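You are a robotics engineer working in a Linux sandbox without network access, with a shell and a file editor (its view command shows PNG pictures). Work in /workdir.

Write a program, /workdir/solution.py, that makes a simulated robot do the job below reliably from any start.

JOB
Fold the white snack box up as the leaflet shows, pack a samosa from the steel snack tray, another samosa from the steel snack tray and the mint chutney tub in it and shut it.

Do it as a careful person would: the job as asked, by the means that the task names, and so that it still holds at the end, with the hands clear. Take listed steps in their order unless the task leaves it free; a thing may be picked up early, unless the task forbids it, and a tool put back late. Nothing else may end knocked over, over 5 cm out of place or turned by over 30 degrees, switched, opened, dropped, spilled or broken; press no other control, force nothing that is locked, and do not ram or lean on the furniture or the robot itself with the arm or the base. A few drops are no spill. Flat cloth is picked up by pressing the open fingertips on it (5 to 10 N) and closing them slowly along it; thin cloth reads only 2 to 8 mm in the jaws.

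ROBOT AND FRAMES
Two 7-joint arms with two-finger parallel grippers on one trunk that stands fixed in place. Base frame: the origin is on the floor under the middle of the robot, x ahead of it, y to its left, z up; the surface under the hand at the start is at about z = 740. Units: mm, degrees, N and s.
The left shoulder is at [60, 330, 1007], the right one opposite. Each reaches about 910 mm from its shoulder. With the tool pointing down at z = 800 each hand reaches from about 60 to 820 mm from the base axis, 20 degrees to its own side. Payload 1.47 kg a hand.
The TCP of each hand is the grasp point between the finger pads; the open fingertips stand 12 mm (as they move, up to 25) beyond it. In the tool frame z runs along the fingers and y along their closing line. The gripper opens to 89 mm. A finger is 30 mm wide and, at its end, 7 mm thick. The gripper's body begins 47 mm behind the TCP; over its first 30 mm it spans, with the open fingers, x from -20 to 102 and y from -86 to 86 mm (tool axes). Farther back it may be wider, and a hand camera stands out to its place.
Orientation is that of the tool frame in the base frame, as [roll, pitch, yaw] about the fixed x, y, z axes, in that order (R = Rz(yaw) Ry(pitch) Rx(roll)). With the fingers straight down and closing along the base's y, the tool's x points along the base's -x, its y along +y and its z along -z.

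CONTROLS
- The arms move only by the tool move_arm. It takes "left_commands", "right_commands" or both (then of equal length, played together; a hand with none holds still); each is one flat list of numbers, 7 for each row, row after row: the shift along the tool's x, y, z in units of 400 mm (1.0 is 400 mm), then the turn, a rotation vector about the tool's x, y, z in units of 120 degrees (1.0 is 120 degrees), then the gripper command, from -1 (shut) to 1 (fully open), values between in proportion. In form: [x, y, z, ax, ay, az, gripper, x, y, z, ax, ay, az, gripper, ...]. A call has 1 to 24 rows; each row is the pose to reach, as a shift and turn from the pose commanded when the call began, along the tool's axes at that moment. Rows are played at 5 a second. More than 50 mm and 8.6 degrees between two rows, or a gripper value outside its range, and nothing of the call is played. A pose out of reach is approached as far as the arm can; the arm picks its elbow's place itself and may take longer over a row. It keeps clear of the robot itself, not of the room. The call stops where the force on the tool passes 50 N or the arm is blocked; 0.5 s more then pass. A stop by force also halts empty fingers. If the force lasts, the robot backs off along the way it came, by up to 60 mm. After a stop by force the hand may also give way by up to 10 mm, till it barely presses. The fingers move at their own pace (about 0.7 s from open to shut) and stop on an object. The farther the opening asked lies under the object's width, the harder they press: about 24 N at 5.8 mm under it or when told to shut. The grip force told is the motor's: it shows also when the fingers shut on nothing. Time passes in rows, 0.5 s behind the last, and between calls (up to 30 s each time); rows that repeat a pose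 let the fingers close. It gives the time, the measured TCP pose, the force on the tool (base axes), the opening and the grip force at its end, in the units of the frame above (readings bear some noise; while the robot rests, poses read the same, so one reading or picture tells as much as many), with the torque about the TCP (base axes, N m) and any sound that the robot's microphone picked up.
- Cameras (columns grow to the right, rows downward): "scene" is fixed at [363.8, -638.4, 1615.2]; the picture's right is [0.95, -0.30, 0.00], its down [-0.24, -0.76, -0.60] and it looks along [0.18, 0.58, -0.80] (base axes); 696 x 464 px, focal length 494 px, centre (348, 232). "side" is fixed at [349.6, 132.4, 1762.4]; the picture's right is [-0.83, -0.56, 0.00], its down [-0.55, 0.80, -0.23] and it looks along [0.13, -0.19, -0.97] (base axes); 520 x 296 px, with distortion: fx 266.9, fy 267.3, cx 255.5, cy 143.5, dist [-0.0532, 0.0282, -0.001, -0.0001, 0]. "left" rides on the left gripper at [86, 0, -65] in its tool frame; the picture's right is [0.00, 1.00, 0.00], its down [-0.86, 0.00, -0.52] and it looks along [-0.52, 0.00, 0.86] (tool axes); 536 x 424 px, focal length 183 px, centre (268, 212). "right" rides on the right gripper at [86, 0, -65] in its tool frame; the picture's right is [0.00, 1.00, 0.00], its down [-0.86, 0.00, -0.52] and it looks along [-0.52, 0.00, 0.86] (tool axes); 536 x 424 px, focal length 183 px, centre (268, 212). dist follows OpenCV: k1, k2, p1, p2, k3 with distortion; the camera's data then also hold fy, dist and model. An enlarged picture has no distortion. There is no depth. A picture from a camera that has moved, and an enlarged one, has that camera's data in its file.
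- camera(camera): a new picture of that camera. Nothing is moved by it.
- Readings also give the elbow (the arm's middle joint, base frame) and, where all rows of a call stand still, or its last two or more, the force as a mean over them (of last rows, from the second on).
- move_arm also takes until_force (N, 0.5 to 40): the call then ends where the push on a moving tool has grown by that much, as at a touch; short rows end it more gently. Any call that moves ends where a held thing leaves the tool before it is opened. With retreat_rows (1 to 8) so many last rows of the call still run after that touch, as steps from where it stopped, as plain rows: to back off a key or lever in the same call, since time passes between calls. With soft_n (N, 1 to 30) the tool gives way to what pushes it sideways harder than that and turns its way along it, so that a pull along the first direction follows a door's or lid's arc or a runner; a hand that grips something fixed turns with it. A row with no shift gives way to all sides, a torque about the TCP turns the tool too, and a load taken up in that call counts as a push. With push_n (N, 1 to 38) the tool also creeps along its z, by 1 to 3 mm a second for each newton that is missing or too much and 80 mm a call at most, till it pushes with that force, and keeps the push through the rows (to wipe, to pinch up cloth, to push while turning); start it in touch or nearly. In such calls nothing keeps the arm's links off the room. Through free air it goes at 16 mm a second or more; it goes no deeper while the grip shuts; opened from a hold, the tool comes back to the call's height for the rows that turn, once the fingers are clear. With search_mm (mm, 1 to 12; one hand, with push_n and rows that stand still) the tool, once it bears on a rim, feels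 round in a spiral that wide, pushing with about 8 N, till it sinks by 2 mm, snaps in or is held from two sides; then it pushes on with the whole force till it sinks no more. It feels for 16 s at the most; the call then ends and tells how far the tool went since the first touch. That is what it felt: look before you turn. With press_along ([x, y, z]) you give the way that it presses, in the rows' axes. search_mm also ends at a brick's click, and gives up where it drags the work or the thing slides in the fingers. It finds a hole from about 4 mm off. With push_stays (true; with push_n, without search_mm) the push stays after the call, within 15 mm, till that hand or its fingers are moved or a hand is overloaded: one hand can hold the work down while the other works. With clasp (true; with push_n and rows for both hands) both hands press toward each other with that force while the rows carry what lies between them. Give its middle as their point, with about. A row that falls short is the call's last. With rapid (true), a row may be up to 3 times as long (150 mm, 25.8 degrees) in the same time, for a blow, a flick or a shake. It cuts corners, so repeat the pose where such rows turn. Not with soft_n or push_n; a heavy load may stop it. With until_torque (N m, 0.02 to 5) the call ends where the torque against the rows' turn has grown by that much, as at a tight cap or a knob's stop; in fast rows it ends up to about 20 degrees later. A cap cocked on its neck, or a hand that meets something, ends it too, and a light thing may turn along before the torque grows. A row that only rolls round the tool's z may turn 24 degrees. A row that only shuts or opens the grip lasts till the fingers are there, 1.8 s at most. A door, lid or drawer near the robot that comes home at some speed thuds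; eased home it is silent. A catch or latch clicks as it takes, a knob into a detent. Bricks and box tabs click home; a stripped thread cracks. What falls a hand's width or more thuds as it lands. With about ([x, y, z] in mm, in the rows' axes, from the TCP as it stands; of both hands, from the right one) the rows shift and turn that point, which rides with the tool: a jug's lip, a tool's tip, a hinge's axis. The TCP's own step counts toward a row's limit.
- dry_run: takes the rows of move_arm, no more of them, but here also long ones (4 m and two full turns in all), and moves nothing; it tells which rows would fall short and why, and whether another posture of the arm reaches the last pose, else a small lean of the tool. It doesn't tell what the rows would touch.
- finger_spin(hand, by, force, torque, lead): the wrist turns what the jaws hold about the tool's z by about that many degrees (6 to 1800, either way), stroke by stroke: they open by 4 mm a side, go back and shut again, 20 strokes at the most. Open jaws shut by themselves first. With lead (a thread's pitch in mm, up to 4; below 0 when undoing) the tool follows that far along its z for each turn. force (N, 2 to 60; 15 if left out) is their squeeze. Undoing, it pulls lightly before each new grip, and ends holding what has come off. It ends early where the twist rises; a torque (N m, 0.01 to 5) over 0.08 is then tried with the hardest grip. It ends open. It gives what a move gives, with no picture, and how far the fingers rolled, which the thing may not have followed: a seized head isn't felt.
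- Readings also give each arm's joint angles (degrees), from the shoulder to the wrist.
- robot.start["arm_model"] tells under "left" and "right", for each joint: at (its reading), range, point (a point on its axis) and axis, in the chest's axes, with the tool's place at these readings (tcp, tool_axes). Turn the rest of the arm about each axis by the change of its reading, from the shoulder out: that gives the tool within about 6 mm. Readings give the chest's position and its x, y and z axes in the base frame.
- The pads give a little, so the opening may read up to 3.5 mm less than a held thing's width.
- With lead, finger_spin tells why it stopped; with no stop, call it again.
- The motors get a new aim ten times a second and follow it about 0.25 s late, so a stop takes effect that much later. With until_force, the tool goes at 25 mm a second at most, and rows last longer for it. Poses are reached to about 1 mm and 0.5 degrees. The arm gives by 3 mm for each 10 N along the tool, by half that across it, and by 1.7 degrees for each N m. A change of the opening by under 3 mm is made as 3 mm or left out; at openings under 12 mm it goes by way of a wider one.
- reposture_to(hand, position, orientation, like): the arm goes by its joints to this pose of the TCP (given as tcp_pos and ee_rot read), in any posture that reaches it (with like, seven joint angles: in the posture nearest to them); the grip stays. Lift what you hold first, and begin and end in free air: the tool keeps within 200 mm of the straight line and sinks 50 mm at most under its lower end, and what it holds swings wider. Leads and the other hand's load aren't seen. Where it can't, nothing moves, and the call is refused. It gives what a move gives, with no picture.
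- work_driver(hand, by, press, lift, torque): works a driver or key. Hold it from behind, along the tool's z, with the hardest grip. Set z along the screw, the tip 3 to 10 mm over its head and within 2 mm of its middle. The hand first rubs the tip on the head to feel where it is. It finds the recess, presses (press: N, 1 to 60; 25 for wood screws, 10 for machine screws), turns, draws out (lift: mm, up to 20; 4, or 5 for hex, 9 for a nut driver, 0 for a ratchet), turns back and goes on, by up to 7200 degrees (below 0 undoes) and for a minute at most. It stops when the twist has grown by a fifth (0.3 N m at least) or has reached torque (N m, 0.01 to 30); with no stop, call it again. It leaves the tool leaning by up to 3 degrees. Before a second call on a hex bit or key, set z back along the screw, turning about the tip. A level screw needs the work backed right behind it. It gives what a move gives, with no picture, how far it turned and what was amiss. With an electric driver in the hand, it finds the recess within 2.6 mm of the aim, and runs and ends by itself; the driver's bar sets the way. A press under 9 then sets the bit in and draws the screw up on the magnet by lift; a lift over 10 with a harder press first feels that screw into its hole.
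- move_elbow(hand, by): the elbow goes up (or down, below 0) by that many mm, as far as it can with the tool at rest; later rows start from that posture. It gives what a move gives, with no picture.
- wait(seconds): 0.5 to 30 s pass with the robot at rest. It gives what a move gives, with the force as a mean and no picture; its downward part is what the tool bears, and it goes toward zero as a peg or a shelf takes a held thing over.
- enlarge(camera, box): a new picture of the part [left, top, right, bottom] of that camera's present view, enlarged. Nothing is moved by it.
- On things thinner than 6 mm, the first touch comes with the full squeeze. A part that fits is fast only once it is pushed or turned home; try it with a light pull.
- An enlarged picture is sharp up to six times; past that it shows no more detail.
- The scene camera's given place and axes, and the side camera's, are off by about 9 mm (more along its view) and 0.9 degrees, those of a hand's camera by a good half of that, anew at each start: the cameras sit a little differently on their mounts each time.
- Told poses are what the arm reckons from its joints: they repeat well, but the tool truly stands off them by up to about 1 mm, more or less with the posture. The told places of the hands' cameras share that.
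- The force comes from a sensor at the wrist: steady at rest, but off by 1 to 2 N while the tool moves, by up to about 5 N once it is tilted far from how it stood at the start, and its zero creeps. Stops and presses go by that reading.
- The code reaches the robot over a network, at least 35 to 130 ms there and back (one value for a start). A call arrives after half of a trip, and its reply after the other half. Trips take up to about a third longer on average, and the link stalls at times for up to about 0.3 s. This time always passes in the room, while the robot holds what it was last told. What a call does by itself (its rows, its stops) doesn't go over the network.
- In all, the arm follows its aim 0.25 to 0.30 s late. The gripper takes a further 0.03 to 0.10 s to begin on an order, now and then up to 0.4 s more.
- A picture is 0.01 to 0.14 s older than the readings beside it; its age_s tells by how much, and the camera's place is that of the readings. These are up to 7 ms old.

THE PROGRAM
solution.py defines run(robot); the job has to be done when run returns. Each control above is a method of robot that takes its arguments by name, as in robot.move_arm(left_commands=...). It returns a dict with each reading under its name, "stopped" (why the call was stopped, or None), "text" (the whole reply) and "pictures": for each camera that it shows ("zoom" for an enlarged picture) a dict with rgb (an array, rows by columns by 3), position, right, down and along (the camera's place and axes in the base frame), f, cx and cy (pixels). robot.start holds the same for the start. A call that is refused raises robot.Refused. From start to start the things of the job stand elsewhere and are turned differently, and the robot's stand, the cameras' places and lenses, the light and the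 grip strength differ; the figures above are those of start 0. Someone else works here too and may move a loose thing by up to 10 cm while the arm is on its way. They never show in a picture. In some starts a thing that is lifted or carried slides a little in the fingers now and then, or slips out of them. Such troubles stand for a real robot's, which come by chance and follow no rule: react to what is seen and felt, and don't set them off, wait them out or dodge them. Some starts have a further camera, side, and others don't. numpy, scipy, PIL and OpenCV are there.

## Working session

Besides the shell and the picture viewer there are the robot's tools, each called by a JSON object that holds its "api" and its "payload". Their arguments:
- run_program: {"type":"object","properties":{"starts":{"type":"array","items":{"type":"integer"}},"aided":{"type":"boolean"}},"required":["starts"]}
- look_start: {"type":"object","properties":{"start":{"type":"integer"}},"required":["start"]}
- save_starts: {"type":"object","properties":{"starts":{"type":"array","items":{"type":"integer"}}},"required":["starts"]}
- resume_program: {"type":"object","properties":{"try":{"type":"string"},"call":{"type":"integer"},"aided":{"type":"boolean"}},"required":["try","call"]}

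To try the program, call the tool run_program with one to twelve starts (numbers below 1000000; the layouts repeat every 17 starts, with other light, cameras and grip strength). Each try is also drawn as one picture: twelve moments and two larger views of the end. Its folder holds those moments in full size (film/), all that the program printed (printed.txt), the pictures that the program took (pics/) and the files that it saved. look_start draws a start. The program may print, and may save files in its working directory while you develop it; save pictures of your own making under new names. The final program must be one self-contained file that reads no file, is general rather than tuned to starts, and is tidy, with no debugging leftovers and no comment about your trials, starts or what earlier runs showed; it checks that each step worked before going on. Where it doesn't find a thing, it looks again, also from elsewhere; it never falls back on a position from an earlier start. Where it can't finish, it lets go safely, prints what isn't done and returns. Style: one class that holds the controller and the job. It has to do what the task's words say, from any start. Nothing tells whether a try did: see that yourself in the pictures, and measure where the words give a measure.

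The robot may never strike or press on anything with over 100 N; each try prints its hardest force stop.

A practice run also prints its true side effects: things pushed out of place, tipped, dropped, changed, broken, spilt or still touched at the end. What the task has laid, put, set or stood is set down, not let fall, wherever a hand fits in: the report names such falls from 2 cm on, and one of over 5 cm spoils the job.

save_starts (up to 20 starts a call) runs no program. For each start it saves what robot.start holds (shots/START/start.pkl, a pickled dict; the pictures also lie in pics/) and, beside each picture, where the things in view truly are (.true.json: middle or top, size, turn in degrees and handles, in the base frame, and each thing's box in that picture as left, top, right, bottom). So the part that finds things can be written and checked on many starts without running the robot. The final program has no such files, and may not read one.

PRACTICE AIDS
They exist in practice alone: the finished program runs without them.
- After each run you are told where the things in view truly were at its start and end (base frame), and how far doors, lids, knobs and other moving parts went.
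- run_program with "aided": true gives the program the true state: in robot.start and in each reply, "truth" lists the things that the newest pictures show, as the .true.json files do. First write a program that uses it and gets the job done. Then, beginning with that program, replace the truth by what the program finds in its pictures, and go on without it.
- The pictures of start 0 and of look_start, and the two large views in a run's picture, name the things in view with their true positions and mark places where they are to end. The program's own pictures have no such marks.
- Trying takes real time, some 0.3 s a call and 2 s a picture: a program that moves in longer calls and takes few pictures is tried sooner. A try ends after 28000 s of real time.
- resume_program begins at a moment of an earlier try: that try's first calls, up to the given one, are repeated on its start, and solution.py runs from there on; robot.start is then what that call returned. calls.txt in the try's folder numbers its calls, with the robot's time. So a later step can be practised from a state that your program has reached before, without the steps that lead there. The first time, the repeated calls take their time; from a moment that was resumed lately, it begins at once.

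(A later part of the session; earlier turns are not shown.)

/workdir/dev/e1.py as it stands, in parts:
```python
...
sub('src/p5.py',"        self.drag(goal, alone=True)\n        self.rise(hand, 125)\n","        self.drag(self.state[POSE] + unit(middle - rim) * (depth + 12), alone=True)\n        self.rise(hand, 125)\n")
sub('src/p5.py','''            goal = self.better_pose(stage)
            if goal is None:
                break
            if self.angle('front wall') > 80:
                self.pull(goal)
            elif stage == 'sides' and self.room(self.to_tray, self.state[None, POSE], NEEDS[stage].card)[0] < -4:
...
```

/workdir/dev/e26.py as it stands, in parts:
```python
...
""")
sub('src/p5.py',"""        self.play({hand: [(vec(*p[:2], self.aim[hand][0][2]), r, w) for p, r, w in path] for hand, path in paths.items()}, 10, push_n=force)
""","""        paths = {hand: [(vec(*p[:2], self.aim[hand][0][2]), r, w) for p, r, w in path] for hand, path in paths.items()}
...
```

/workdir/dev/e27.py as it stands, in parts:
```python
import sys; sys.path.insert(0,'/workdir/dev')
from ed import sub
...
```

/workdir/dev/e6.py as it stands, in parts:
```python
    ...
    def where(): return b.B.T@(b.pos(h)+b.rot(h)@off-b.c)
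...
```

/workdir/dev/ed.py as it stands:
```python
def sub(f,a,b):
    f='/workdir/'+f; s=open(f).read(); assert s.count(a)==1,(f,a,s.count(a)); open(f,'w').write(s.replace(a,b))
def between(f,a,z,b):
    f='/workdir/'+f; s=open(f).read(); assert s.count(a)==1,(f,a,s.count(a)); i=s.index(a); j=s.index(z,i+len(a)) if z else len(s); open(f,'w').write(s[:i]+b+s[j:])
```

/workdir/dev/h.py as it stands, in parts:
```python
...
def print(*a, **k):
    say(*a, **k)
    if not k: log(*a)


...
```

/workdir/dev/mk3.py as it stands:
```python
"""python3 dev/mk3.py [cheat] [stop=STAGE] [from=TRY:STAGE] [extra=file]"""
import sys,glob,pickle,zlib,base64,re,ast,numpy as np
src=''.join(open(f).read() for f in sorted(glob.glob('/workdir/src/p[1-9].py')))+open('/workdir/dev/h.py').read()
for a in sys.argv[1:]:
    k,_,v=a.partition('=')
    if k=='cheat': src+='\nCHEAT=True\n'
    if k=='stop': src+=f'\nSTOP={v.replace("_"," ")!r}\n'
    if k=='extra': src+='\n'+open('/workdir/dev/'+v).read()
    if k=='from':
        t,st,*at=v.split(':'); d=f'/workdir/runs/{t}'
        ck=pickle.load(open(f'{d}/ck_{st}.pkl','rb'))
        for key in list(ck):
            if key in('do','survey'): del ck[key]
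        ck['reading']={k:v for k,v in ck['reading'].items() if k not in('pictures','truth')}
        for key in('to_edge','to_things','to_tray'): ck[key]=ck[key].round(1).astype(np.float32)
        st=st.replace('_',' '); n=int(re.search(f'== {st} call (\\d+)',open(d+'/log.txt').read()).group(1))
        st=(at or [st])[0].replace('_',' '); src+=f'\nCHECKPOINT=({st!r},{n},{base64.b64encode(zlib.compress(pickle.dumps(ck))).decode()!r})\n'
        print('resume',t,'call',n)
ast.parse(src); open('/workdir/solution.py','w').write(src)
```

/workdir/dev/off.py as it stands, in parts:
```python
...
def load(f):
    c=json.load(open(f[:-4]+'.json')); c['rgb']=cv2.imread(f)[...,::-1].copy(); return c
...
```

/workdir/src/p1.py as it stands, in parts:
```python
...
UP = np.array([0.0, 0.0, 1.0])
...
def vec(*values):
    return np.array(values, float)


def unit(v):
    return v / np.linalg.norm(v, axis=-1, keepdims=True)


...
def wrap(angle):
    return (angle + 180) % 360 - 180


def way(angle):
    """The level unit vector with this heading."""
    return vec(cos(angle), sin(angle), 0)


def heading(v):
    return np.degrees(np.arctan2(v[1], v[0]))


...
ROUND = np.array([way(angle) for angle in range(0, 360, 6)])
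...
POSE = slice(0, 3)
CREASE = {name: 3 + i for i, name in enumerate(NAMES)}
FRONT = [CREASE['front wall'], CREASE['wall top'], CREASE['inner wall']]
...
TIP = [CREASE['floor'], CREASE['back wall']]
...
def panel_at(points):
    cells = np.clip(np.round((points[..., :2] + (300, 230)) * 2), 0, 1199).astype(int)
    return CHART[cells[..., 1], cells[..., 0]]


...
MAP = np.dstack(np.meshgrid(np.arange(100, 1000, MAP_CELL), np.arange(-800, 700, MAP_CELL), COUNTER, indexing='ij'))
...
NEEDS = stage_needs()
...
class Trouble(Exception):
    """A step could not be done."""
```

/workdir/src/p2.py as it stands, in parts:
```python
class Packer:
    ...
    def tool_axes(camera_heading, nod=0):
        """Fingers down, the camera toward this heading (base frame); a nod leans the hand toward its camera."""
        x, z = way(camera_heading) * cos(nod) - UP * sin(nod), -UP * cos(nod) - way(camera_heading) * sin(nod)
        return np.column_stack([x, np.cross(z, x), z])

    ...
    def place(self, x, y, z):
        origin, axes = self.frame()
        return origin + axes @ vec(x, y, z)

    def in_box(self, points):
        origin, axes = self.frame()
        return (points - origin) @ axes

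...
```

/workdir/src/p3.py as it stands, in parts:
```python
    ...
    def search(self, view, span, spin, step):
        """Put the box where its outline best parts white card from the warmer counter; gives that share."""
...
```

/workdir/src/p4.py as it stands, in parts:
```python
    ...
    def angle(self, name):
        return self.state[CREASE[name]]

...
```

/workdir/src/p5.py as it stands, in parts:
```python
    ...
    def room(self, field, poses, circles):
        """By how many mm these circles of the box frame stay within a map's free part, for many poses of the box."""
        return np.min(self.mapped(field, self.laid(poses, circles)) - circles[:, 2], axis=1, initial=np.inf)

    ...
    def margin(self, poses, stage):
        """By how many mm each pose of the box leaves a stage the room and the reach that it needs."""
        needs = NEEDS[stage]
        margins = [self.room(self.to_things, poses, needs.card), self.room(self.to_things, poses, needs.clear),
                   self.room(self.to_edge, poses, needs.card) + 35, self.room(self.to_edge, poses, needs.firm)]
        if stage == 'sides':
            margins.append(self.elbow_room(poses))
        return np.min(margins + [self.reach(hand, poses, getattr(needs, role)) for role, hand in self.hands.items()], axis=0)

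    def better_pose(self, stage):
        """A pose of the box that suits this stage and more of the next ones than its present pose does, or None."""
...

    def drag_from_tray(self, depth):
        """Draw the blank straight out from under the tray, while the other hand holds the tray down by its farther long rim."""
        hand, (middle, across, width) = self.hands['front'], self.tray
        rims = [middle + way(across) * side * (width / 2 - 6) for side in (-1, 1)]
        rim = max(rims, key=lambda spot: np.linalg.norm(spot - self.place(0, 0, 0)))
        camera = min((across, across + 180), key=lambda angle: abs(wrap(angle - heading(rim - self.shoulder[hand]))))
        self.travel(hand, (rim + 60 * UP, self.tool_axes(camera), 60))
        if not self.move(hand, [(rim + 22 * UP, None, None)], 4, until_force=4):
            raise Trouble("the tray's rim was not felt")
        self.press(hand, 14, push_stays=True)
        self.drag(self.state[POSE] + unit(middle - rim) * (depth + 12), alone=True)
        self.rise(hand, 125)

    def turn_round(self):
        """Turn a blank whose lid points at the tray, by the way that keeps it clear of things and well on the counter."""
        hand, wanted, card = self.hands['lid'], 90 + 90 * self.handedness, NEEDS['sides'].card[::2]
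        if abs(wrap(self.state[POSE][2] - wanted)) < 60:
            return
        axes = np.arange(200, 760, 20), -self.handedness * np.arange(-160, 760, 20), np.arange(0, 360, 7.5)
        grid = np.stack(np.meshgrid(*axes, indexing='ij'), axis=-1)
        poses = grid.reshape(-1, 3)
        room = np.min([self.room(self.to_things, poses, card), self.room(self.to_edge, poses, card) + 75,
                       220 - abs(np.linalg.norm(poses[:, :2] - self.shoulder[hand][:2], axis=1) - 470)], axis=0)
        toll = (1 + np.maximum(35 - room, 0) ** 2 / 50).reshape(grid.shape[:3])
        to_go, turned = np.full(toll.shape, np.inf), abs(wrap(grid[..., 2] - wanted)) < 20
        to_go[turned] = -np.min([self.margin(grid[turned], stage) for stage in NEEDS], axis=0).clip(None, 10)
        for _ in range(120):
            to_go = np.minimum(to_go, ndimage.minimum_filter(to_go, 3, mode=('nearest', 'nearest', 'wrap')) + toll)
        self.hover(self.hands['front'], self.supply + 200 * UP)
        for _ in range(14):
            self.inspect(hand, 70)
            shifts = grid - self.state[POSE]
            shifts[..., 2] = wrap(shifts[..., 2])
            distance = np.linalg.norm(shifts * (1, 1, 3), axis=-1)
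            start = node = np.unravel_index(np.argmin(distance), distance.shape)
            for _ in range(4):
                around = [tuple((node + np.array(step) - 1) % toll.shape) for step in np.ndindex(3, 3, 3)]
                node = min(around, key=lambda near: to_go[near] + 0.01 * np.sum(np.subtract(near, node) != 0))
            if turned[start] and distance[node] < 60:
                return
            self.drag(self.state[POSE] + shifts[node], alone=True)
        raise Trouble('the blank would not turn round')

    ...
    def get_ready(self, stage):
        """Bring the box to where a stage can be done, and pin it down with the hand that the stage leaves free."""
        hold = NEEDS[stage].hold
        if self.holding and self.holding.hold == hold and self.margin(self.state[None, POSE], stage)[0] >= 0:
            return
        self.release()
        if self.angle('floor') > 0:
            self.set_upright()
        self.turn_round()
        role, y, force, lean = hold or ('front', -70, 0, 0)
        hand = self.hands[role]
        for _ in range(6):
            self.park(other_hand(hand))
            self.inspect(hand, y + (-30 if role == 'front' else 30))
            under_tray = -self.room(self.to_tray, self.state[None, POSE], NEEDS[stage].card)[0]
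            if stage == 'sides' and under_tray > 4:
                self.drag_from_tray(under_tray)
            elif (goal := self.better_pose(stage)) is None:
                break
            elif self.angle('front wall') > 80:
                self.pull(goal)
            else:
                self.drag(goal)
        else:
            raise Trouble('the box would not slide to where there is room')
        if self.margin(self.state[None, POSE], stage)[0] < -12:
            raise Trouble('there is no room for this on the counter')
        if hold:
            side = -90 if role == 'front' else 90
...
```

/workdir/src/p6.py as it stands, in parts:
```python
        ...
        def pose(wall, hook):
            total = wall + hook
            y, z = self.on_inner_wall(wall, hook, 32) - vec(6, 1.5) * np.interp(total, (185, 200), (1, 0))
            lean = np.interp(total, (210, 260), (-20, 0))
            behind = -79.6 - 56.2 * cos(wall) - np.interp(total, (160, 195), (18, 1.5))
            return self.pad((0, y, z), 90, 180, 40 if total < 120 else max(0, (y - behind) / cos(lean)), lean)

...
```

{"api": "run_program", "payload": {"starts": [136,141,139], "aided": true}}

```text
start 136: the program ran to its end; ended at 832 s after 397 calls; force stops 0; side effects: none; picture: runs/096_start136/film.png
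truly, at the start (base frame, mm): white snack box middle [499.0, -129.0, 741.0], turned -158.0 degrees; samosa middle [565.0, 157.0, 756.0], turned 92.0 degrees; white snack box inside top [499.0, -130.0, 742.0], turned -158.0 degrees; samosa middle [617.0, 91.0, 756.0], turned 42.0 degrees; mint chutney tub middle [520.0, 233.0, 757.0], turned 34.0 degrees; white snack box back wall middle [539.0, -229.0, 741.0], turned to -0.0 degrees (shut 90.0, open 0.0); steel snack tray middle [571.0, 159.0, 747.0], turned 34.0 degrees; white snack box right back ear middle [424.0, -274.0, 741.0], turned to -0.0 degrees (shut 90.0, open 0.0); white snack box right side middle [384.0, -175.0, 741.0], turned to 0.0 degrees (shut 90.0, open 0.0); white snack box lid middle [577.0, -326.0, 741.0], turned to -0.0 degrees (shut 90.0, open 0.0); white snack box front wall middle [459.0, -29.0, 741.0], turned to 0.0 degrees (shut 90.0, open 0.0); white snack box left back ear middle [653.0, -182.0, 741.0], turned to 0.0 degrees (shut 90.0, open 0.0); white snack box left side middle [614.0, -83.0, 741.0], turned to -0.2 degrees (shut 90.0, open 0.0); white snack box right lid wing middle [473.0, -372.0, 741.0], turned to 0.0 degrees (shut 90.0, open 0.0); white snack box right front ear middle [345.0, -76.0, 741.0], turned to 0.0 degrees (shut 90.0, open 0.0); white snack box inner wall middle [437.0, 27.0, 741.0], turned to 0.0 degrees (shut 90.0, open 0.0)
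truly, at the end (base frame, mm): white snack box middle [458.0, -138.0, 741.0], turned -164.0 degrees; samosa middle [430.0, -172.0, 752.0], turned -104.0 degrees; white snack box inside top [459.0, -139.0, 742.0], turned -164.0 degrees; samosa middle [506.0, -140.0, 752.0], turned 15.0 degrees; mint chutney tub middle [453.0, -116.0, 754.0], turned 80.0 degrees; white snack box wall top middle [437.0, -63.0, 797.0], turned to 87.6 degrees (shut 90.0, open 0.0); white snack box lid flap middle [439.0, -69.0, 773.0], turned to 87.9 degrees (shut 90.0, open 0.0); white snack box front wall middle [437.0, -61.0, 769.0], turned to 89.5 degrees (shut 90.0, open 0.0); white snack box inner wall middle [438.0, -66.0, 770.0], turned to 91.6 degrees (shut 90.0, open 0.0); white snack box left front ear middle [501.0, -45.0, 769.0], turned to 89.6 degrees (shut 90.0, open 0.0); white snack box right front ear middle [373.0, -81.0, 769.0], turned to 89.6 degrees (shut 90.0, open 0.0); white snack box lid middle [460.0, -143.0, 797.0], turned to 92.0 degrees (shut 90.0, open 0.0); white snack box left lid wing middle [546.0, -114.0, 775.0], turned to 95.8 degrees (shut 90.0, open 0.0); white snack box right lid wing middle [372.0, -164.0, 775.0], turned to 96.0 degrees (shut 90.0, open 0.0); white snack box left side middle [551.0, -111.0, 769.0], turned to 89.7 degrees (shut 90.0, open 0.0); white snack box right side middle [366.0, -164.0, 769.0], turned to 89.7 degrees (shut 90.0, open 0.0)
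truly, parts that move: white snack box back wall turns from 90 (shut) to 0 (open) degrees: -0 at the start, -0 to 90.4 on the way, 87.9 at the end; white snack box right back ear turns from 90 (shut) to 0 (open) degrees: -0 at the start, -49.4 to 153.6 on the way, 89.5 at the end; white snack box right side turns from 90 (shut) to 0 (open) degrees: 0 at the start, 0 to 155.1 on the way, 89.7 at the end; white snack box lid turns from 90 (shut) to 0 (open) degrees: -0 at the start, -1.7 to 92.4 on the way, 92 at the end; white snack box front wall turns from 90 (shut) to 0 (open) degrees: 0 at the start, -0.1 to 90.6 on the way, 89.5 at the end; white snack box left back ear turns from 90 (shut) to 0 (open) degrees: 0 at the start, -42.8 to 154.4 on the way, 89.5 at the end; white snack box left side turns from 90 (shut) to 0 (open) degrees: -0.2 at the start, -0.2 to 153.8 on the way, 89.7 at the end; white snack box right lid wing turns from 90 (shut) to 0 (open) degrees: 0 at the start, 0 to 164.4 on the way, 96 at the end
The box is folded, packed and shut.
END 832.5

start 141: the program ran to its end; ended at 921 s after 433 calls; force stops 0; side effects: none; picture: runs/096_start141/film.png
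truly, at the start (base frame, mm): white snack box middle [509.0, -240.0, 741.0], turned -20.0 degrees; samosa middle [543.0, 192.0, 754.0], turned -46.0 degrees; white snack box inside top [509.0, -238.0, 742.0], turned -20.0 degrees; samosa middle [461.0, 208.0, 754.0], turned -96.0 degrees; mint chutney tub middle [627.0, 165.0, 756.0], turned -104.0 degrees; white snack box right side middle [625.0, -282.0, 741.0], turned to -0.0 degrees (shut 90.0, open 0.0); white snack box front wall middle [472.0, -341.0, 741.0], turned to -0.0 degrees (shut 90.0, open 0.0); white snack box back wall middle [545.0, -138.0, 741.0], turned to -0.0 degrees (shut 90.0, open 0.0); white snack box wall top middle [461.0, -369.0, 741.0], turned to 0.0 degrees (shut 90.0, open 0.0); white snack box right front ear middle [588.0, -382.0, 741.0], turned to -0.0 degrees (shut 90.0, open 0.0); white snack box right back ear middle [661.0, -182.0, 741.0], turned to 0.0 degrees (shut 90.0, open 0.0); white snack box left side middle [392.0, -197.0, 741.0], turned to 0.0 degrees (shut 90.0, open 0.0); white snack box inner wall middle [451.0, -397.0, 741.0], turned to 0.0 degrees (shut 90.0, open 0.0); white snack box left front ear middle [356.0, -297.0, 741.0], turned to -0.0 degrees (shut 90.0, open 0.0); white snack box left back ear middle [429.0, -97.0, 741.0], turned to 0.0 degrees (shut 90.0, open 0.0); steel snack tray middle [540.0, 187.0, 746.0], turned -104.0 degrees
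truly, at the end (base frame, mm): white snack box middle [513.0, -92.0, 741.0], turned -168.0 degrees; samosa middle [468.0, -116.0, 752.0], turned 12.0 degrees; white snack box inside top [513.0, -93.0, 742.0], turned -168.0 degrees; samosa middle [568.0, -106.0, 752.0], turned -109.0 degrees; mint chutney tub middle [508.0, -68.0, 754.0], turned -63.0 degrees; white snack box wall top middle [497.0, -16.0, 797.0], turned to 88.0 degrees (shut 90.0, open 0.0); white snack box lid flap middle [498.0, -22.0, 774.0], turned to 88.1 degrees (shut 90.0, open 0.0); white snack box front wall middle [496.0, -14.0, 769.0], turned to 89.5 degrees (shut 90.0, open 0.0); white snack box inner wall middle [497.0, -19.0, 770.0], turned to 91.2 degrees (shut 90.0, open 0.0); white snack box right front ear middle [431.0, -30.0, 769.0], turned to 89.6 degrees (shut 90.0, open 0.0); white snack box left front ear middle [561.0, -3.0, 768.0], turned to 89.6 degrees (shut 90.0, open 0.0); white snack box lid middle [514.0, -97.0, 797.0], turned to 91.8 degrees (shut 90.0, open 0.0); white snack box right lid wing middle [424.0, -112.0, 776.0], turned to 95.4 degrees (shut 90.0, open 0.0); white snack box left lid wing middle [601.0, -75.0, 776.0], turned to 95.4 degrees (shut 90.0, open 0.0); white snack box right side middle [418.0, -111.0, 769.0], turned to 89.4 degrees (shut 90.0, open 0.0); white snack box left side middle [606.0, -72.0, 769.0], turned to 91.2 degrees (shut 90.0, open 0.0)
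truly, parts that move: white snack box right side turns from 90 (shut) to 0 (open) degrees: -0 at the start, -0 to 154 on the way, 89.4 at the end; white snack box front wall turns from 90 (shut) to 0 (open) degrees: -0 at the start, -0.1 to 90.6 on the way, 89.5 at the end; white snack box back wall turns from 90 (shut) to 0 (open) degrees: -0 at the start, -0.1 to 90.4 on the way, 87.9 at the end; white snack box wall top turns from 90 (shut) to 0 (open) degrees: 0 at the start, 0 to 91.6 on the way, 88 at the end; white snack box right front ear turns from 90 (shut) to 0 (open) degrees: -0 at the start, -44.8 to 154.4 on the way, 89.6 at the end; white snack box right back ear turns from 90 (shut) to 0 (open) degrees: 0 at the start, -44.7 to 154 on the way, 89.5 at the end; white snack box left side turns from 90 (shut) to 0 (open) degrees: 0 at the start, -0.1 to 155.4 on the way, 91.2 at the end; white snack box inner wall turns from 90 (shut) to 0 (open) degrees: 0 at the start, 0 to 137.5 on the way, 91.2 at the end
The box is folded, packed and shut.
END 921.0

start 139: the program ran to its end; ended at 790 s after 367 calls; force stops 0; side effects: none; picture: runs/096_start139/film.png
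truly, at the start (base frame, mm): white snack box middle [382.0, -186.0, 741.0], turned -174.0 degrees; samosa middle [564.0, 197.0, 754.0], turned 92.0 degrees; white snack box inside top [382.0, -187.0, 742.0], turned -174.0 degrees; samosa middle [615.0, 130.0, 754.0], turned 42.0 degrees; mint chutney tub middle [520.0, 274.0, 756.0], turned 34.0 degrees; steel snack tray middle [570.0, 199.0, 746.0], turned 34.0 degrees; white snack box left front ear middle [494.0, -67.0, 741.0], turned to -0.0 degrees (shut 90.0, open 0.0); white snack box left side middle [506.0, -173.0, 741.0], turned to 0.0 degrees (shut 90.0, open 0.0); white snack box front wall middle [371.0, -79.0, 741.0], turned to -0.0 degrees (shut 90.0, open 0.0); white snack box wall top middle [368.0, -49.0, 741.0], turned to -0.0 degrees (shut 90.0, open 0.0); white snack box inner wall middle [364.0, -19.0, 741.0], turned to -0.0 degrees (shut 90.0, open 0.0); white snack box left back ear middle [517.0, -279.0, 741.0], turned to 0.0 degrees (shut 90.0, open 0.0); white snack box back wall middle [394.0, -293.0, 741.0], turned to -0.0 degrees (shut 90.0, open 0.0); snack box leaflet middle [708.0, -205.0, 873.0], turned -101.0 degrees; white snack box right front ear middle [248.0, -93.0, 741.0], turned to -0.0 degrees (shut 90.0, open 0.0); white snack box right side middle [259.0, -199.0, 741.0], turned to -0.0 degrees (shut 90.0, open 0.0)
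truly, at the end (base frame, mm): white snack box middle [396.0, -177.0, 741.0], turned -176.0 degrees; samosa middle [345.0, -205.0, 752.0], turned 122.0 degrees; white snack box inside top [396.0, -178.0, 742.0], turned -176.0 degrees; samosa middle [442.0, -190.0, 752.0], turned 3.0 degrees; white snack box wall top middle [391.0, -100.0, 797.0], turned to 87.4 degrees (shut 90.0, open 0.0); white snack box lid flap middle [391.0, -106.0, 774.0], turned to 88.0 degrees (shut 90.0, open 0.0); white snack box front wall middle [391.0, -97.0, 769.0], turned to 89.5 degrees (shut 90.0, open 0.0); white snack box inner wall middle [391.0, -103.0, 770.0], turned to 91.9 degrees (shut 90.0, open 0.0); white snack box left front ear middle [457.0, -96.0, 769.0], turned to 89.6 degrees (shut 90.0, open 0.0); white snack box lid middle [396.0, -183.0, 797.0], turned to 91.9 degrees (shut 90.0, open 0.0); white snack box right lid wing middle [306.0, -184.0, 776.0], turned to 95.9 degrees (shut 90.0, open 0.0); white snack box left lid wing middle [486.0, -173.0, 775.0], turned to 95.6 degrees (shut 90.0, open 0.0); white snack box right side middle [300.0, -183.0, 769.0], turned to 90.6 degrees (shut 90.0, open 0.0); white snack box left side middle [492.0, -171.0, 769.0], turned to 89.7 degrees (shut 90.0, open 0.0); white snack box back wall middle [401.0, -258.0, 769.0], turned to 87.9 degrees (shut 90.0, open 0.0); white snack box right back ear middle [334.0, -259.0, 768.0], turned to 89.5 degrees (shut 90.0, open 0.0)
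truly, parts that move: white snack box left front ear turns from 90 (shut) to 0 (open) degrees: -0 at the start, -46.4 to 154.1 on the way, 89.6 at the end; white snack box left side turns from 90 (shut) to 0 (open) degrees: 0 at the start, 0 to 154.6 on the way, 89.7 at the end; white snack box front wall turns from 90 (shut) to 0 (open) degrees: -0 at the start, -0.1 to 90.6 on the way, 89.5 at the end; white snack box wall top turns from 90 (shut) to 0 (open) degrees: -0 at the start, -0 to 90.9 on the way, 87.4 at the end; white snack box inner wall turns from 90 (shut) to 0 (open) degrees: -0 at the start, -0 to 137.8 on the way, 91.9 at the end; white snack box left back ear turns from 90 (shut) to 0 (open) degrees: 0 at the start, -46.3 to 153.8 on the way, 89.5 at the end; white snack box back wall turns from 90 (shut) to 0 (open) degrees: -0 at the start, -0 to 90.4 on the way, 87.9 at the end; white snack box right front ear turns from 90 (shut) to 0 (open) degrees: -0 at the start, -50.3 to 153.4 on the way, 89.6 at the end
The box is folded, packed and shut.
END 789.9
```

```bash
cd /workdir; cat > dev/plan.py <<'EOF'
import sys,glob,pickle,numpy as np,time
src=''.join(open(f).read() for f in sorted(glob.glob('/workdir/src/p[1-9].py')))
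exec(src)
np.set_printoptions(precision=0,suppress=True,linewidth=200)
cks={}
for f in sorted(glob.glob('/workdir/runs/09[2345]_*/ck_sides.pkl')):
    n=int(f.split('start')[1].split('/')[0])
    if f.startswith('/workdir/runs/095_start141'): continue
    cks[n%17]=f
class Sim(Packer):
    def __init__(s,ck,pose,rng):
        vars(s).update(ck); s.state=s.state.copy(); s.state[POSE]=pose; s.rng=rng; s.n=0; s.worst=99; s.edge=99; s.ev=[]; s.arms_met=False
    def inspect(s,*a): pass
    def park(s,*a): pass
    def hover(s,*a): pass
    def travel(s,*a): pass
    def move(s,*a,**k): pass
    def press(s,*a,**k): pass
    def tare(s,*a): pass
    def rise(s,*a): pass
    def felt(s,h): return vec(0,0,50)
    def set_upright(s): s.state[TIP]=0,30
    def go(s,shift,track=True):
        here=s.state[POSE].copy(); P=here+np.linspace(0,1,8)[:,None]*shift
        if track: s.worst=min(s.worst,s.room(s.to_things,P,NEEDS[s.stage].card).min()-min(0,s.room(s.to_things,P[:1],NEEDS[s.stage].card).min()))
        s.edge=min(s.edge,s.room(s.to_edge,P,NEEDS[s.stage].card).min())
        s.state[POSE]=P[-1]; s.n+=1
    def drag(s,goal,alone=False):
        shift=goal-s.state[POSE]; shift=shift*min(1,130/np.linalg.norm(shift*(1,1,3)))
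        s.go(shift*s.rng.uniform(.8,1.1,3)+s.rng.normal(0,1,3)*(2,2,.7)); s.ev.append('a' if alone else 'd')
    def pull(s,goal): s.go(goal-s.state[POSE]); s.ev.append('p')
    def drag_from_tray(s,depth):
        s.ev.append('T'); middle,across,width=s.tray
        rims=[middle+way(across)*side*(width/2-6) for side in(-1,1)]
        rim=max(rims,key=lambda p:np.linalg.norm(p-s.place(0,0,0))); s.go(unit(middle-rim)*min(depth+12,130),False)
def one(layout,pose,rng):
    b=Sim(pickle.load(open(cks[layout],'rb')),pose,rng); res='ok'; low=99
    for st in NEEDS:
        b.stage=st
        for k in range(3):
            try: b.get_ready(st); break
            except Trouble as t: err=str(t); b.holding=None
        else: res=f'FAIL {st}: {err}'; break
        low=min(low,b.margin(b.state[None,POSE],st)[0])
        if st=='front wall': b.state[FRONT]=90,89,91
        if st=='back wall': b.state[CREASE['back wall']]=32
    return res,b,low
if __name__=='__main__':
    flip=int(sys.argv[1]); rng=np.random.default_rng(int(sys.argv[2])); N=int(sys.argv[3])
    for i in range(N):
        while True:
            L=int(rng.integers(17)); pose=vec(rng.uniform(380,600),rng.uniform(-260,-20),180*(1-flip)+rng.uniform(-40,40))
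            b=Sim(pickle.load(open(cks[L],'rb')),pose,rng); c=NEEDS['sides'].card
            tr=b.room(b.to_tray,pose[None],c)[0]; th=b.room(np.where(b.to_tray<b.to_things+12,99,b.to_things),pose[None],c)[0]
            if tr>-35 and th>5 and b.room(b.to_edge,pose[None],c)[0]>-10: break
        t=time.time(); res,b,low=one(L,pose,rng)
        print(L,pose,'tray %.0f'%tr,res,''.join(b.ev),'worst %.0f edge %.0f low %.0f'%(b.worst,b.edge,low),b.state[POSE],'%.0fs'%(time.time()-t),flush=True)
EOF
(OMP_NUM_THREADS=1 timeout 500 python3 dev/plan.py 0 1 60 > /tmp/p0.txt 2>&1 &) ; OMP_NUM_THREADS=1 timeout 500 python3 dev/plan.py 1 2 40 > /tmp/p1.txt 2>&1; cat /tmp/p0.txt; echo; cat /tmp/p1.txt
```

```text
8 [ 449. -158.  206.] tray 58 ok d worst 31 edge 16 low 5 [ 449. -150.  193.] 4s
7 [ 447. -151.  151.] tray 19 ok dd worst 11 edge 0 low 12 [ 408. -189.  180.] 4s
6 [521. -55. 187.] tray 79 ok  worst 99 edge 99 low 13 [521. -55. 187.] 2s
10 [486. -45. 174.] tray -18 ok T worst 99 edge 49 low 4 [465. -67. 174.] 1s
2 [ 473. -100.  176.] tray 46 ok  worst 99 edge 99 low 6 [ 473. -100.  176.] 1s
5 [554. -78. 188.] tray -18 ok Td worst 12 edge -9 low 8 [ 510. -109.  193.] 2s
1 [ 468. -189.  208.] tray -9 ok Tddp worst -3 edge 11 low 2 [ 516. -112.  158.] 3s
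0 [ 547. -174.  191.] tray -9 ok Tdd worst 12 edge 0 low 5 [ 467. -151.  192.] 5s
7 [ 429. -125.  171.] tray 5 ok d worst 5 edge 54 low 5 [ 416. -182.  180.] 2s
7 [ 422. -131.  176.] tray 9 ok d worst 9 edge 57 low 9 [ 404. -196.  181.] 3s
1 [ 443. -237.  199.] tray 26 ok ddp worst -1 edge 19 low 1 [ 472. -155.  170.] 5s
13 [ 454. -228.  171.] tray 98 ok d worst 50 edge 21 low 7 [ 424. -177.  177.] 4s
16 [ 417. -193.  184.] tray 39 ok  worst 99 edge 99 low 2 [ 417. -193.  184.] 2s
8 [ 490. -158.  186.] tray 27 ok d worst 20 edge 53 low 18 [ 462. -143.  186.] 3s
1 [ 439. -192.  206.] tray -21 ok Tddp worst 1 edge -9 low 5 [ 467. -156.  171.] 3s
10 [ 458. -130.  174.] tray 66 ok  worst 99 edge 99 low 10 [ 458. -130.  174.] 2s
8 [ 469. -188.  205.] tray 77 ok d worst 27 edge 29 low 8 [ 446. -163.  191.] 3s
12 [ 477. -160.  197.] tray 64 ok d worst 34 edge 8 low 14 [ 477. -130.  194.] 3s
12 [539. -67. 162.] tray -24 ok TTTd worst 0 edge -58 low 15 [ 474. -108.  182.] 3s
5 [ 541. -162.  179.] tray 71 ok d worst 14 edge 10 low 4 [ 520. -102.  189.] 2s
15 [ 538. -122.  203.] tray 108 ok d worst 26 edge -7 low 9 [517. -81. 201.] 3s
7 [ 446. -107.  168.] tray -14 ok Td worst 12 edge 54 low 7 [ 409. -179.  179.] 2s
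8 [ 499. -141.  157.] tray 17 ok d worst 16 edge 14 low 14 [ 477. -141.  180.] 2s
3 [440. -23. 171.] tray -23 ok Td worst 12 edge 10 low 4 [374.  -4. 190.] 3s
10 [495. -55. 175.] tray -17 ok T worst 99 edge 62 low 5 [474. -75. 175.] 1s
12 [ 500. -115.  191.] tray 17 ok  worst 99 edge 99 low 1 [ 500. -115.  191.] 1s
0 [ 555. -184.  199.] tray 10 ok d worst 8 edge 4 low 1 [ 473. -150.  194.] 3s
15 [591. -67. 177.] tray 11 ok d worst 11 edge 42 low 12 [544. -68. 187.] 3s
1 [ 533. -229.  194.] tray 42 ok ddp worst 1 edge 6 low 3 [ 517. -107.  156.] 4s
1 [ 436. -191.  199.] tray -16 ok Tdddp worst 1 edge 11 low 0 [ 465. -157.  172.] 5s
8 [484. -95. 167.] tray -21 ok TTTd worst 6 edge -52 low 15 [ 443. -134.  179.] 4s
10 [450. -24. 182.] tray 1 ok d worst 1 edge 25 low 15 [428. -48. 185.] 3s
14 [ 516. -137.  170.] tray 126 ok d worst 36 edge 30 low 12 [ 492. -130.  182.] 4s
10 [450. -80. 169.] tray 28 ok d worst 28 edge 13 low 13 [452. -78. 187.] 3s
8 [ 447. -183.  189.] tray 65 ok d worst 55 edge 25 low 14 [ 439. -162.  189.] 4s
10 [ 500. -149.  177.] tray 68 ok d worst 36 edge 91 low 9 [ 488. -133.  182.] 3s
3 [432. -91. 156.] tray 10 ok ddd worst 9 edge -6 low 10 [369.  19. 191.] 6s
13 [475. -76. 159.] tray -30 ok TTd worst 3 edge -46 low 16 [ 432. -145.  180.] 3s
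13 [413. -78. 186.] tray -13 ok Td worst 12 edge -15 low 12 [ 426. -140.  186.] 3s
1 [ 424. -256.  191.] tray 39 ok ddp worst 1 edge -21 low 0 [ 524. -101.  148.] 4s
3 [ 399. -126.  165.] tray 61 ok dd worst 26 edge -8 low 10 [ 404. -193.  181.] 5s
12 [ 521. -167.  164.] tray 70 ok d worst 41 edge 20 low 14 [ 489. -132.  181.] 3s
3 [ 398. -171.  172.] tray 96 ok d worst 31 edge 24 low 7 [ 401. -184.  180.] 3s
0 [484. -83. 207.] tray -15 ok Td worst 12 edge -24 low 4 [ 463. -156.  191.] 3s
12 [ 525. -225.  158.] tray 123 ok d worst 37 edge -7 low 4 [ 464. -159.  185.] 4s

7 [ 393. -210.    5.] tray -16 ok aaaaaaaaaaaaad worst 0 edge -51 low 8 [ 409. -193.  181.] 4s
3 [420. -68.   9.] tray -28 ok aaaaaaaaaaaaaadd worst 0 edge -54 low 2 [ 398. -183.  183.] 6s
12 [ 514. -226.  -16.] tray -6 ok aaaaaaaaaaa worst 0 edge -46 low 5 [ 480. -150.  177.] 2s
3 [385. -98.   6.] tray 8 ok aaaaaaaaaaaaaad worst 8 edge -50 low 4 [ 395. -194.  180.] 4s
15 [ 522. -118.  -11.] tray -24 ok aaaaaaaaaaaaaa worst 0 edge -50 low 12 [ 517. -106.  185.] 3s
6 [ 520. -160.   -3.] tray 49 ok aaaaaaaaaaaaaad worst 27 edge -50 low 14 [526. -91. 186.] 4s
10 [ 521. -223.   -0.] tray -3 ok aaaaaaaaaaad worst 0 edge -44 low 15 [ 442. -164.  177.] 5s
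4 [ 411. -247.   -9.] tray 72 ok aaaaaaaaaaaad worst 14 edge -46 low 3 [ 400. -191.  179.] 4s
2 [ 484. -190.    4.] tray -8 ok aaaaaaaaaaad worst 0 edge -52 low 14 [ 434. -175.  176.] 4s
11 [ 403. -142.    1.] tray -24 ok aaaaaaaaaadddp worst -43 edge -60 low 11 [ 443. -167.  176.] 5s
15 [ 535. -203.   -0.] tray 56 ok aaaaaaaaaaaaa worst 31 edge -47 low 3 [ 522. -111.  181.] 2s
11 [ 394. -166.   -5.] tray -27 ok aaaaaaaaaadddp worst -26 edge -59 low 3 [ 413. -179.  189.] 6s
16 [ 433. -217.    7.] tray -16 ok aaaaaaaaaaaaa worst 0 edge -48 low 0 [ 419. -179.  176.] 2s
9 [ 577. -247.   20.] tray 3 ok aaaaaaaaaadp worst 3 edge -46 low 7 [ 494. -116.  193.] 4s
3 [ 400. -178.   -6.] tray 14 ok aaaaaaaaaaaaaa worst 14 edge -65 low 4 [ 398. -204.  180.] 2s
4 [ 434. -253.  -12.] tray 71 ok aaaaaaaaaaaaa worst 15 edge -56 low 3 [ 393. -202.  180.] 2s
14 [ 524. -151.   21.] tray 31 ok aaaaaaaaaaaaa worst 10 edge -55 low 14 [ 480. -138.  180.] 2s
6 [ 568. -197.   18.] tray 91 ok aaaaaaaaaaaaaa worst 21 edge -49 low 10 [ 520. -107.  183.] 2s
0 [ 460. -228.   -1.] tray -19 ok aaaaaaaaaad worst 0 edge -42 low 6 [ 460. -155.  192.] 4s
9 [ 581. -248.   15.] tray 5 ok aaaaaaaaaadp worst 5 edge -52 low 9 [ 487. -118.  193.] 5s
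12 [ 485. -260.  -16.] tray 32 ok aaaaaaaaaad worst 30 edge -50 low 14 [ 479. -135.  180.] 4s
12 [ 485. -210.    2.] tray -21 ok aaaaaaaaaaad worst 0 edge -38 low 13 [ 472. -138.  178.] 4s
3 [398. -93.  -2.] tray -26 ok aaaaaaaaaaaaaad worst 0 edge -67 low 1 [ 389. -186.  181.] 4s
4 [ 442. -202.  -10.] tray 19 ok aaaaaaaaaaaaa worst 14 edge -48 low 5 [ 405. -198.  178.] 2s
6 [ 551. -251.   12.] tray 122 ok aaaaaaaaaaaaaa worst 27 edge -52 low 12 [ 518. -104.  185.] 3s
3 [ 393. -106.    4.] tray 0 ok aaaaaaaaaaaaaadd worst 0 edge -50 low 10 [ 398. -185.  181.] 6s
13 [ 455. -231.   -5.] tray -24 ok aaaaaaaaaaa worst 0 edge -49 low 12 [ 419. -180.  180.] 3s
13 [ 481. -235.  -12.] tray -30 ok aaaaaaaaaaa worst 0 edge -45 low 12 [ 419. -183.  179.] 3s
3 [ 409. -218.    7.] tray 59 ok aaaaaaaaaaaaaad worst 16 edge -62 low 12 [ 397. -186.  182.] 4s
6 [ 553. -259.  -13.] tray 61 ok aaaaaaaaaaaaa worst 22 edge -52 low 10 [515. -94. 186.] 3s
13 [ 481. -239.    7.] tray -20 ok aaaaaaaaaad worst 0 edge -52 low 15 [ 433. -166.  177.] 4s
16 [ 511. -215.   22.] tray -32 ok aaaaaaaaaaaaa worst 0 edge -45 low 10 [ 417. -185.  181.] 2s
3 [421. -61.  21.] tray 8 ok aaaaaaaaaaaaaadd worst 8 edge -50 low 5 [ 398. -184.  180.] 6s
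8 [ 452. -227.    3.] tray 15 ok aaaaaaaaad worst 15 edge -66 low 12 [ 436. -173.  180.] 4s
8 [ 464. -227.    0.] tray -6 ok aaaaaaaaaa worst 0 edge -48 low 3 [ 431. -182.  187.] 3s
15 [554. -88.  13.] tray -7 ok aaaaaaaaaaaaaa worst 0 edge -43 low 7 [ 518. -110.  187.] 3s
8 [ 510. -178.   33.] tray 20 ok aaaaaaaaaa worst 12 edge -49 low 4 [ 419. -177.  190.] 3s
14 [ 478. -159.  -17.] tray 26 ok aaaaaaaaaaaaa worst 26 edge -40 low 11 [ 487. -137.  182.] 3s
2 [ 477. -213.   -9.] tray 18 ok aaaaaaaaaaa worst 18 edge -45 low 2 [ 420. -182.  190.] 3s
15 [ 567. -102.   14.] tray -3 ok aaaaaaaaaaaaaa worst 0 edge -57 low 13 [ 519. -103.  183.] 3s
```

```bash
cd /workdir; cat > dev/e28.py <<'EOF'
import sys; sys.path.insert(0,'/workdir/dev')
from ed import sub, between
between('src/p5.py',"    def drag_from_tray(self, depth):","    def turn_round(self):",'''    def hold_tray(self, hand):
        """Hold the tray down by the long rim that is farther from the box."""
        middle, across, width = self.tray
        rims = [middle + way(across) * side * (width / 2 - 6) for side in (-1, 1)]
        rim = max(rims, key=lambda spot: np.linalg.norm(spot - self.place(0, 0, 0)))
        camera = min((across, across + 180), key=lambda angle: abs(wrap(angle - heading(rim - self.shoulder[hand]))))
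        self.travel(hand, (rim + 60 * UP, self.tool_axes(camera), 60))
        if not self.move(hand, [(rim + 22 * UP, None, None)], 4, until_force=4):
            raise Trouble("the tray's rim was not felt")
        self.press(hand, 14, push_stays=True)

    def clear_tray(self):
        """If the tray stands on the blank, draw the blank out from under it by the shortest way."""
        card, shifts = NEEDS['sides'].card, np.concatenate([ROUND * distance for distance in range(4, 160, 4)])
        for _ in range(4):
            if self.room(self.to_tray, self.state[None, POSE], card)[0] > -4:
                return
            goals = self.state[POSE] + shifts
            self.hold_tray(self.hands['front'])
            self.drag(goals[np.argmax(self.room(self.to_things, goals, card).clip(None, 12))], alone=True)
            self.rise(self.hands['front'], 125)
            self.inspect(self.hands['lid'], 70)
        raise Trouble('the blank would not come out from under the tray')

''')
sub('src/p5.py',"        for _ in range(14):\n","        for _ in range(24):\n")
sub('src/p5.py',"""        self.turn_round()
        role,""","""        if stage == 'sides':
            self.clear_tray()
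            self.turn_round()
        role,""")
sub('src/p5.py',"""            under_tray = -self.room(self.to_tray, self.state[None, POSE], NEEDS[stage].card)[0]
            if stage == 'sides' and under_tray > 4:
                self.drag_from_tray(under_tray)
            elif (goal := self.better_pose(stage)) is None:
                break
            elif self.angle('front wall') > 80:
""","""            goal = self.better_pose(stage)
            if goal is None:
                break
            if self.angle('front wall') > 80:
""")
between('dev/plan.py',"    def drag_from_tray(s,depth):","def one(","    def hold_tray(s,h): s.ev.append('T')\n")
EOF
python3 dev/e28.py
(OMP_NUM_THREADS=1 timeout 550 python3 dev/plan.py 0 3 150 > /tmp/p0.txt 2>&1 &) ; OMP_NUM_THREADS=1 timeout 550 python3 dev/plan.py 1 2 140 > /tmp/p1.txt 2>&1; sleep 5; wc -l /tmp/p0.txt /tmp/p1.txt; cat /tmp/p0.txt /tmp/p1.txt | python3 -c "
import sys,re
for l in sys.stdin:
    m=re.search(r'worst (-?\d+) edge (-?\d+) low (-?\d+)',l)
    if not m or 'FAIL' in l or int(m[1])<-3 or int(m[2])<-70 or int(m[3])<0 or 'TaT' in l: print(l,end='')"
```

```text
  129 /tmp/p0.txt
  140 /tmp/p1.txt
  269 total
11 [ 403. -142.    1.] tray -24 FAIL sides: the blank would not come out from under the tray TaTaTaTaTaTaTaTaTaTaTaTa worst -2 edge 28 low 99 [ 388. -153.   -2.] 0s
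12 [ 493. -153.  -35.] tray -34 ok Taaaaaaaaaaaaa worst -5 edge -44 low 11 [ 480. -142.  177.] 3s
```

```bash
cd /workdir; cat > /tmp/q.py <<'EOF'
import sys; sys.argv=['x']; __name__='m'
exec(open('/workdir/dev/plan.py').read())
ims=[]
for L in (11,1,3,12,7,0):
    ck=pickle.load(open(cks[L],'rb')); b=Sim(ck,ck['state'][POSE] if L!=11 else vec(403,-142,1),np.random.default_rng(0))
    im=np.zeros(MAP.shape[:2]+(3,),np.uint8); im[b.to_edge>0]=(90,90,90); im[b.to_things<0]=(0,0,200); im[b.to_tray<0]=(0,200,200)
    m=panel_at(b.in_box(MAP))>=0; im[m]=im[m]//2+120
    ims.append(im[::-1,::-1])
cv2.imwrite('/workdir/v/maps2.png',np.vstack([np.hstack(ims[:3]),np.hstack(ims[3:])]))
EOF
python3 /tmp/q.py
```

```text
(no output)
```

View /workdir/v/maps2.png

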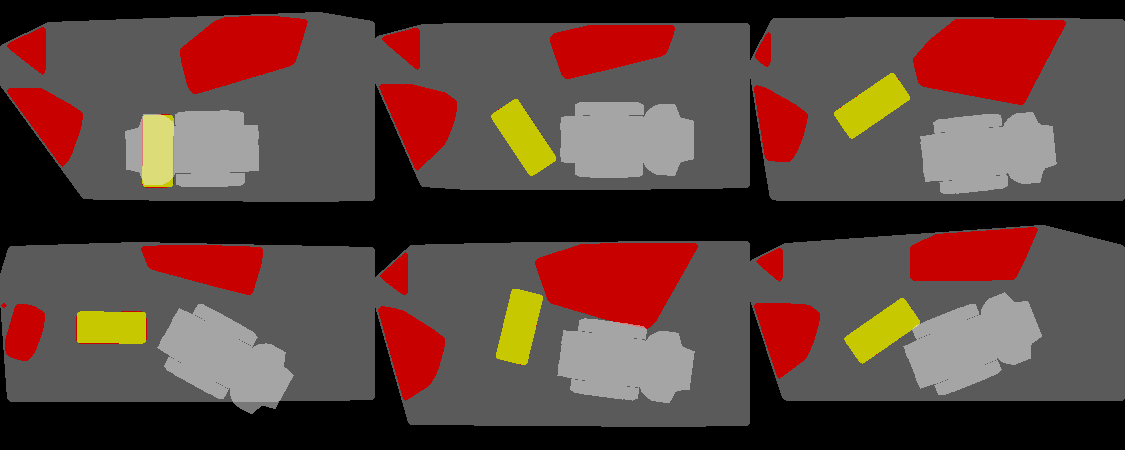

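```bash
cd /workdir; python3 dev/mk3.py
```

```text
(no output)
```

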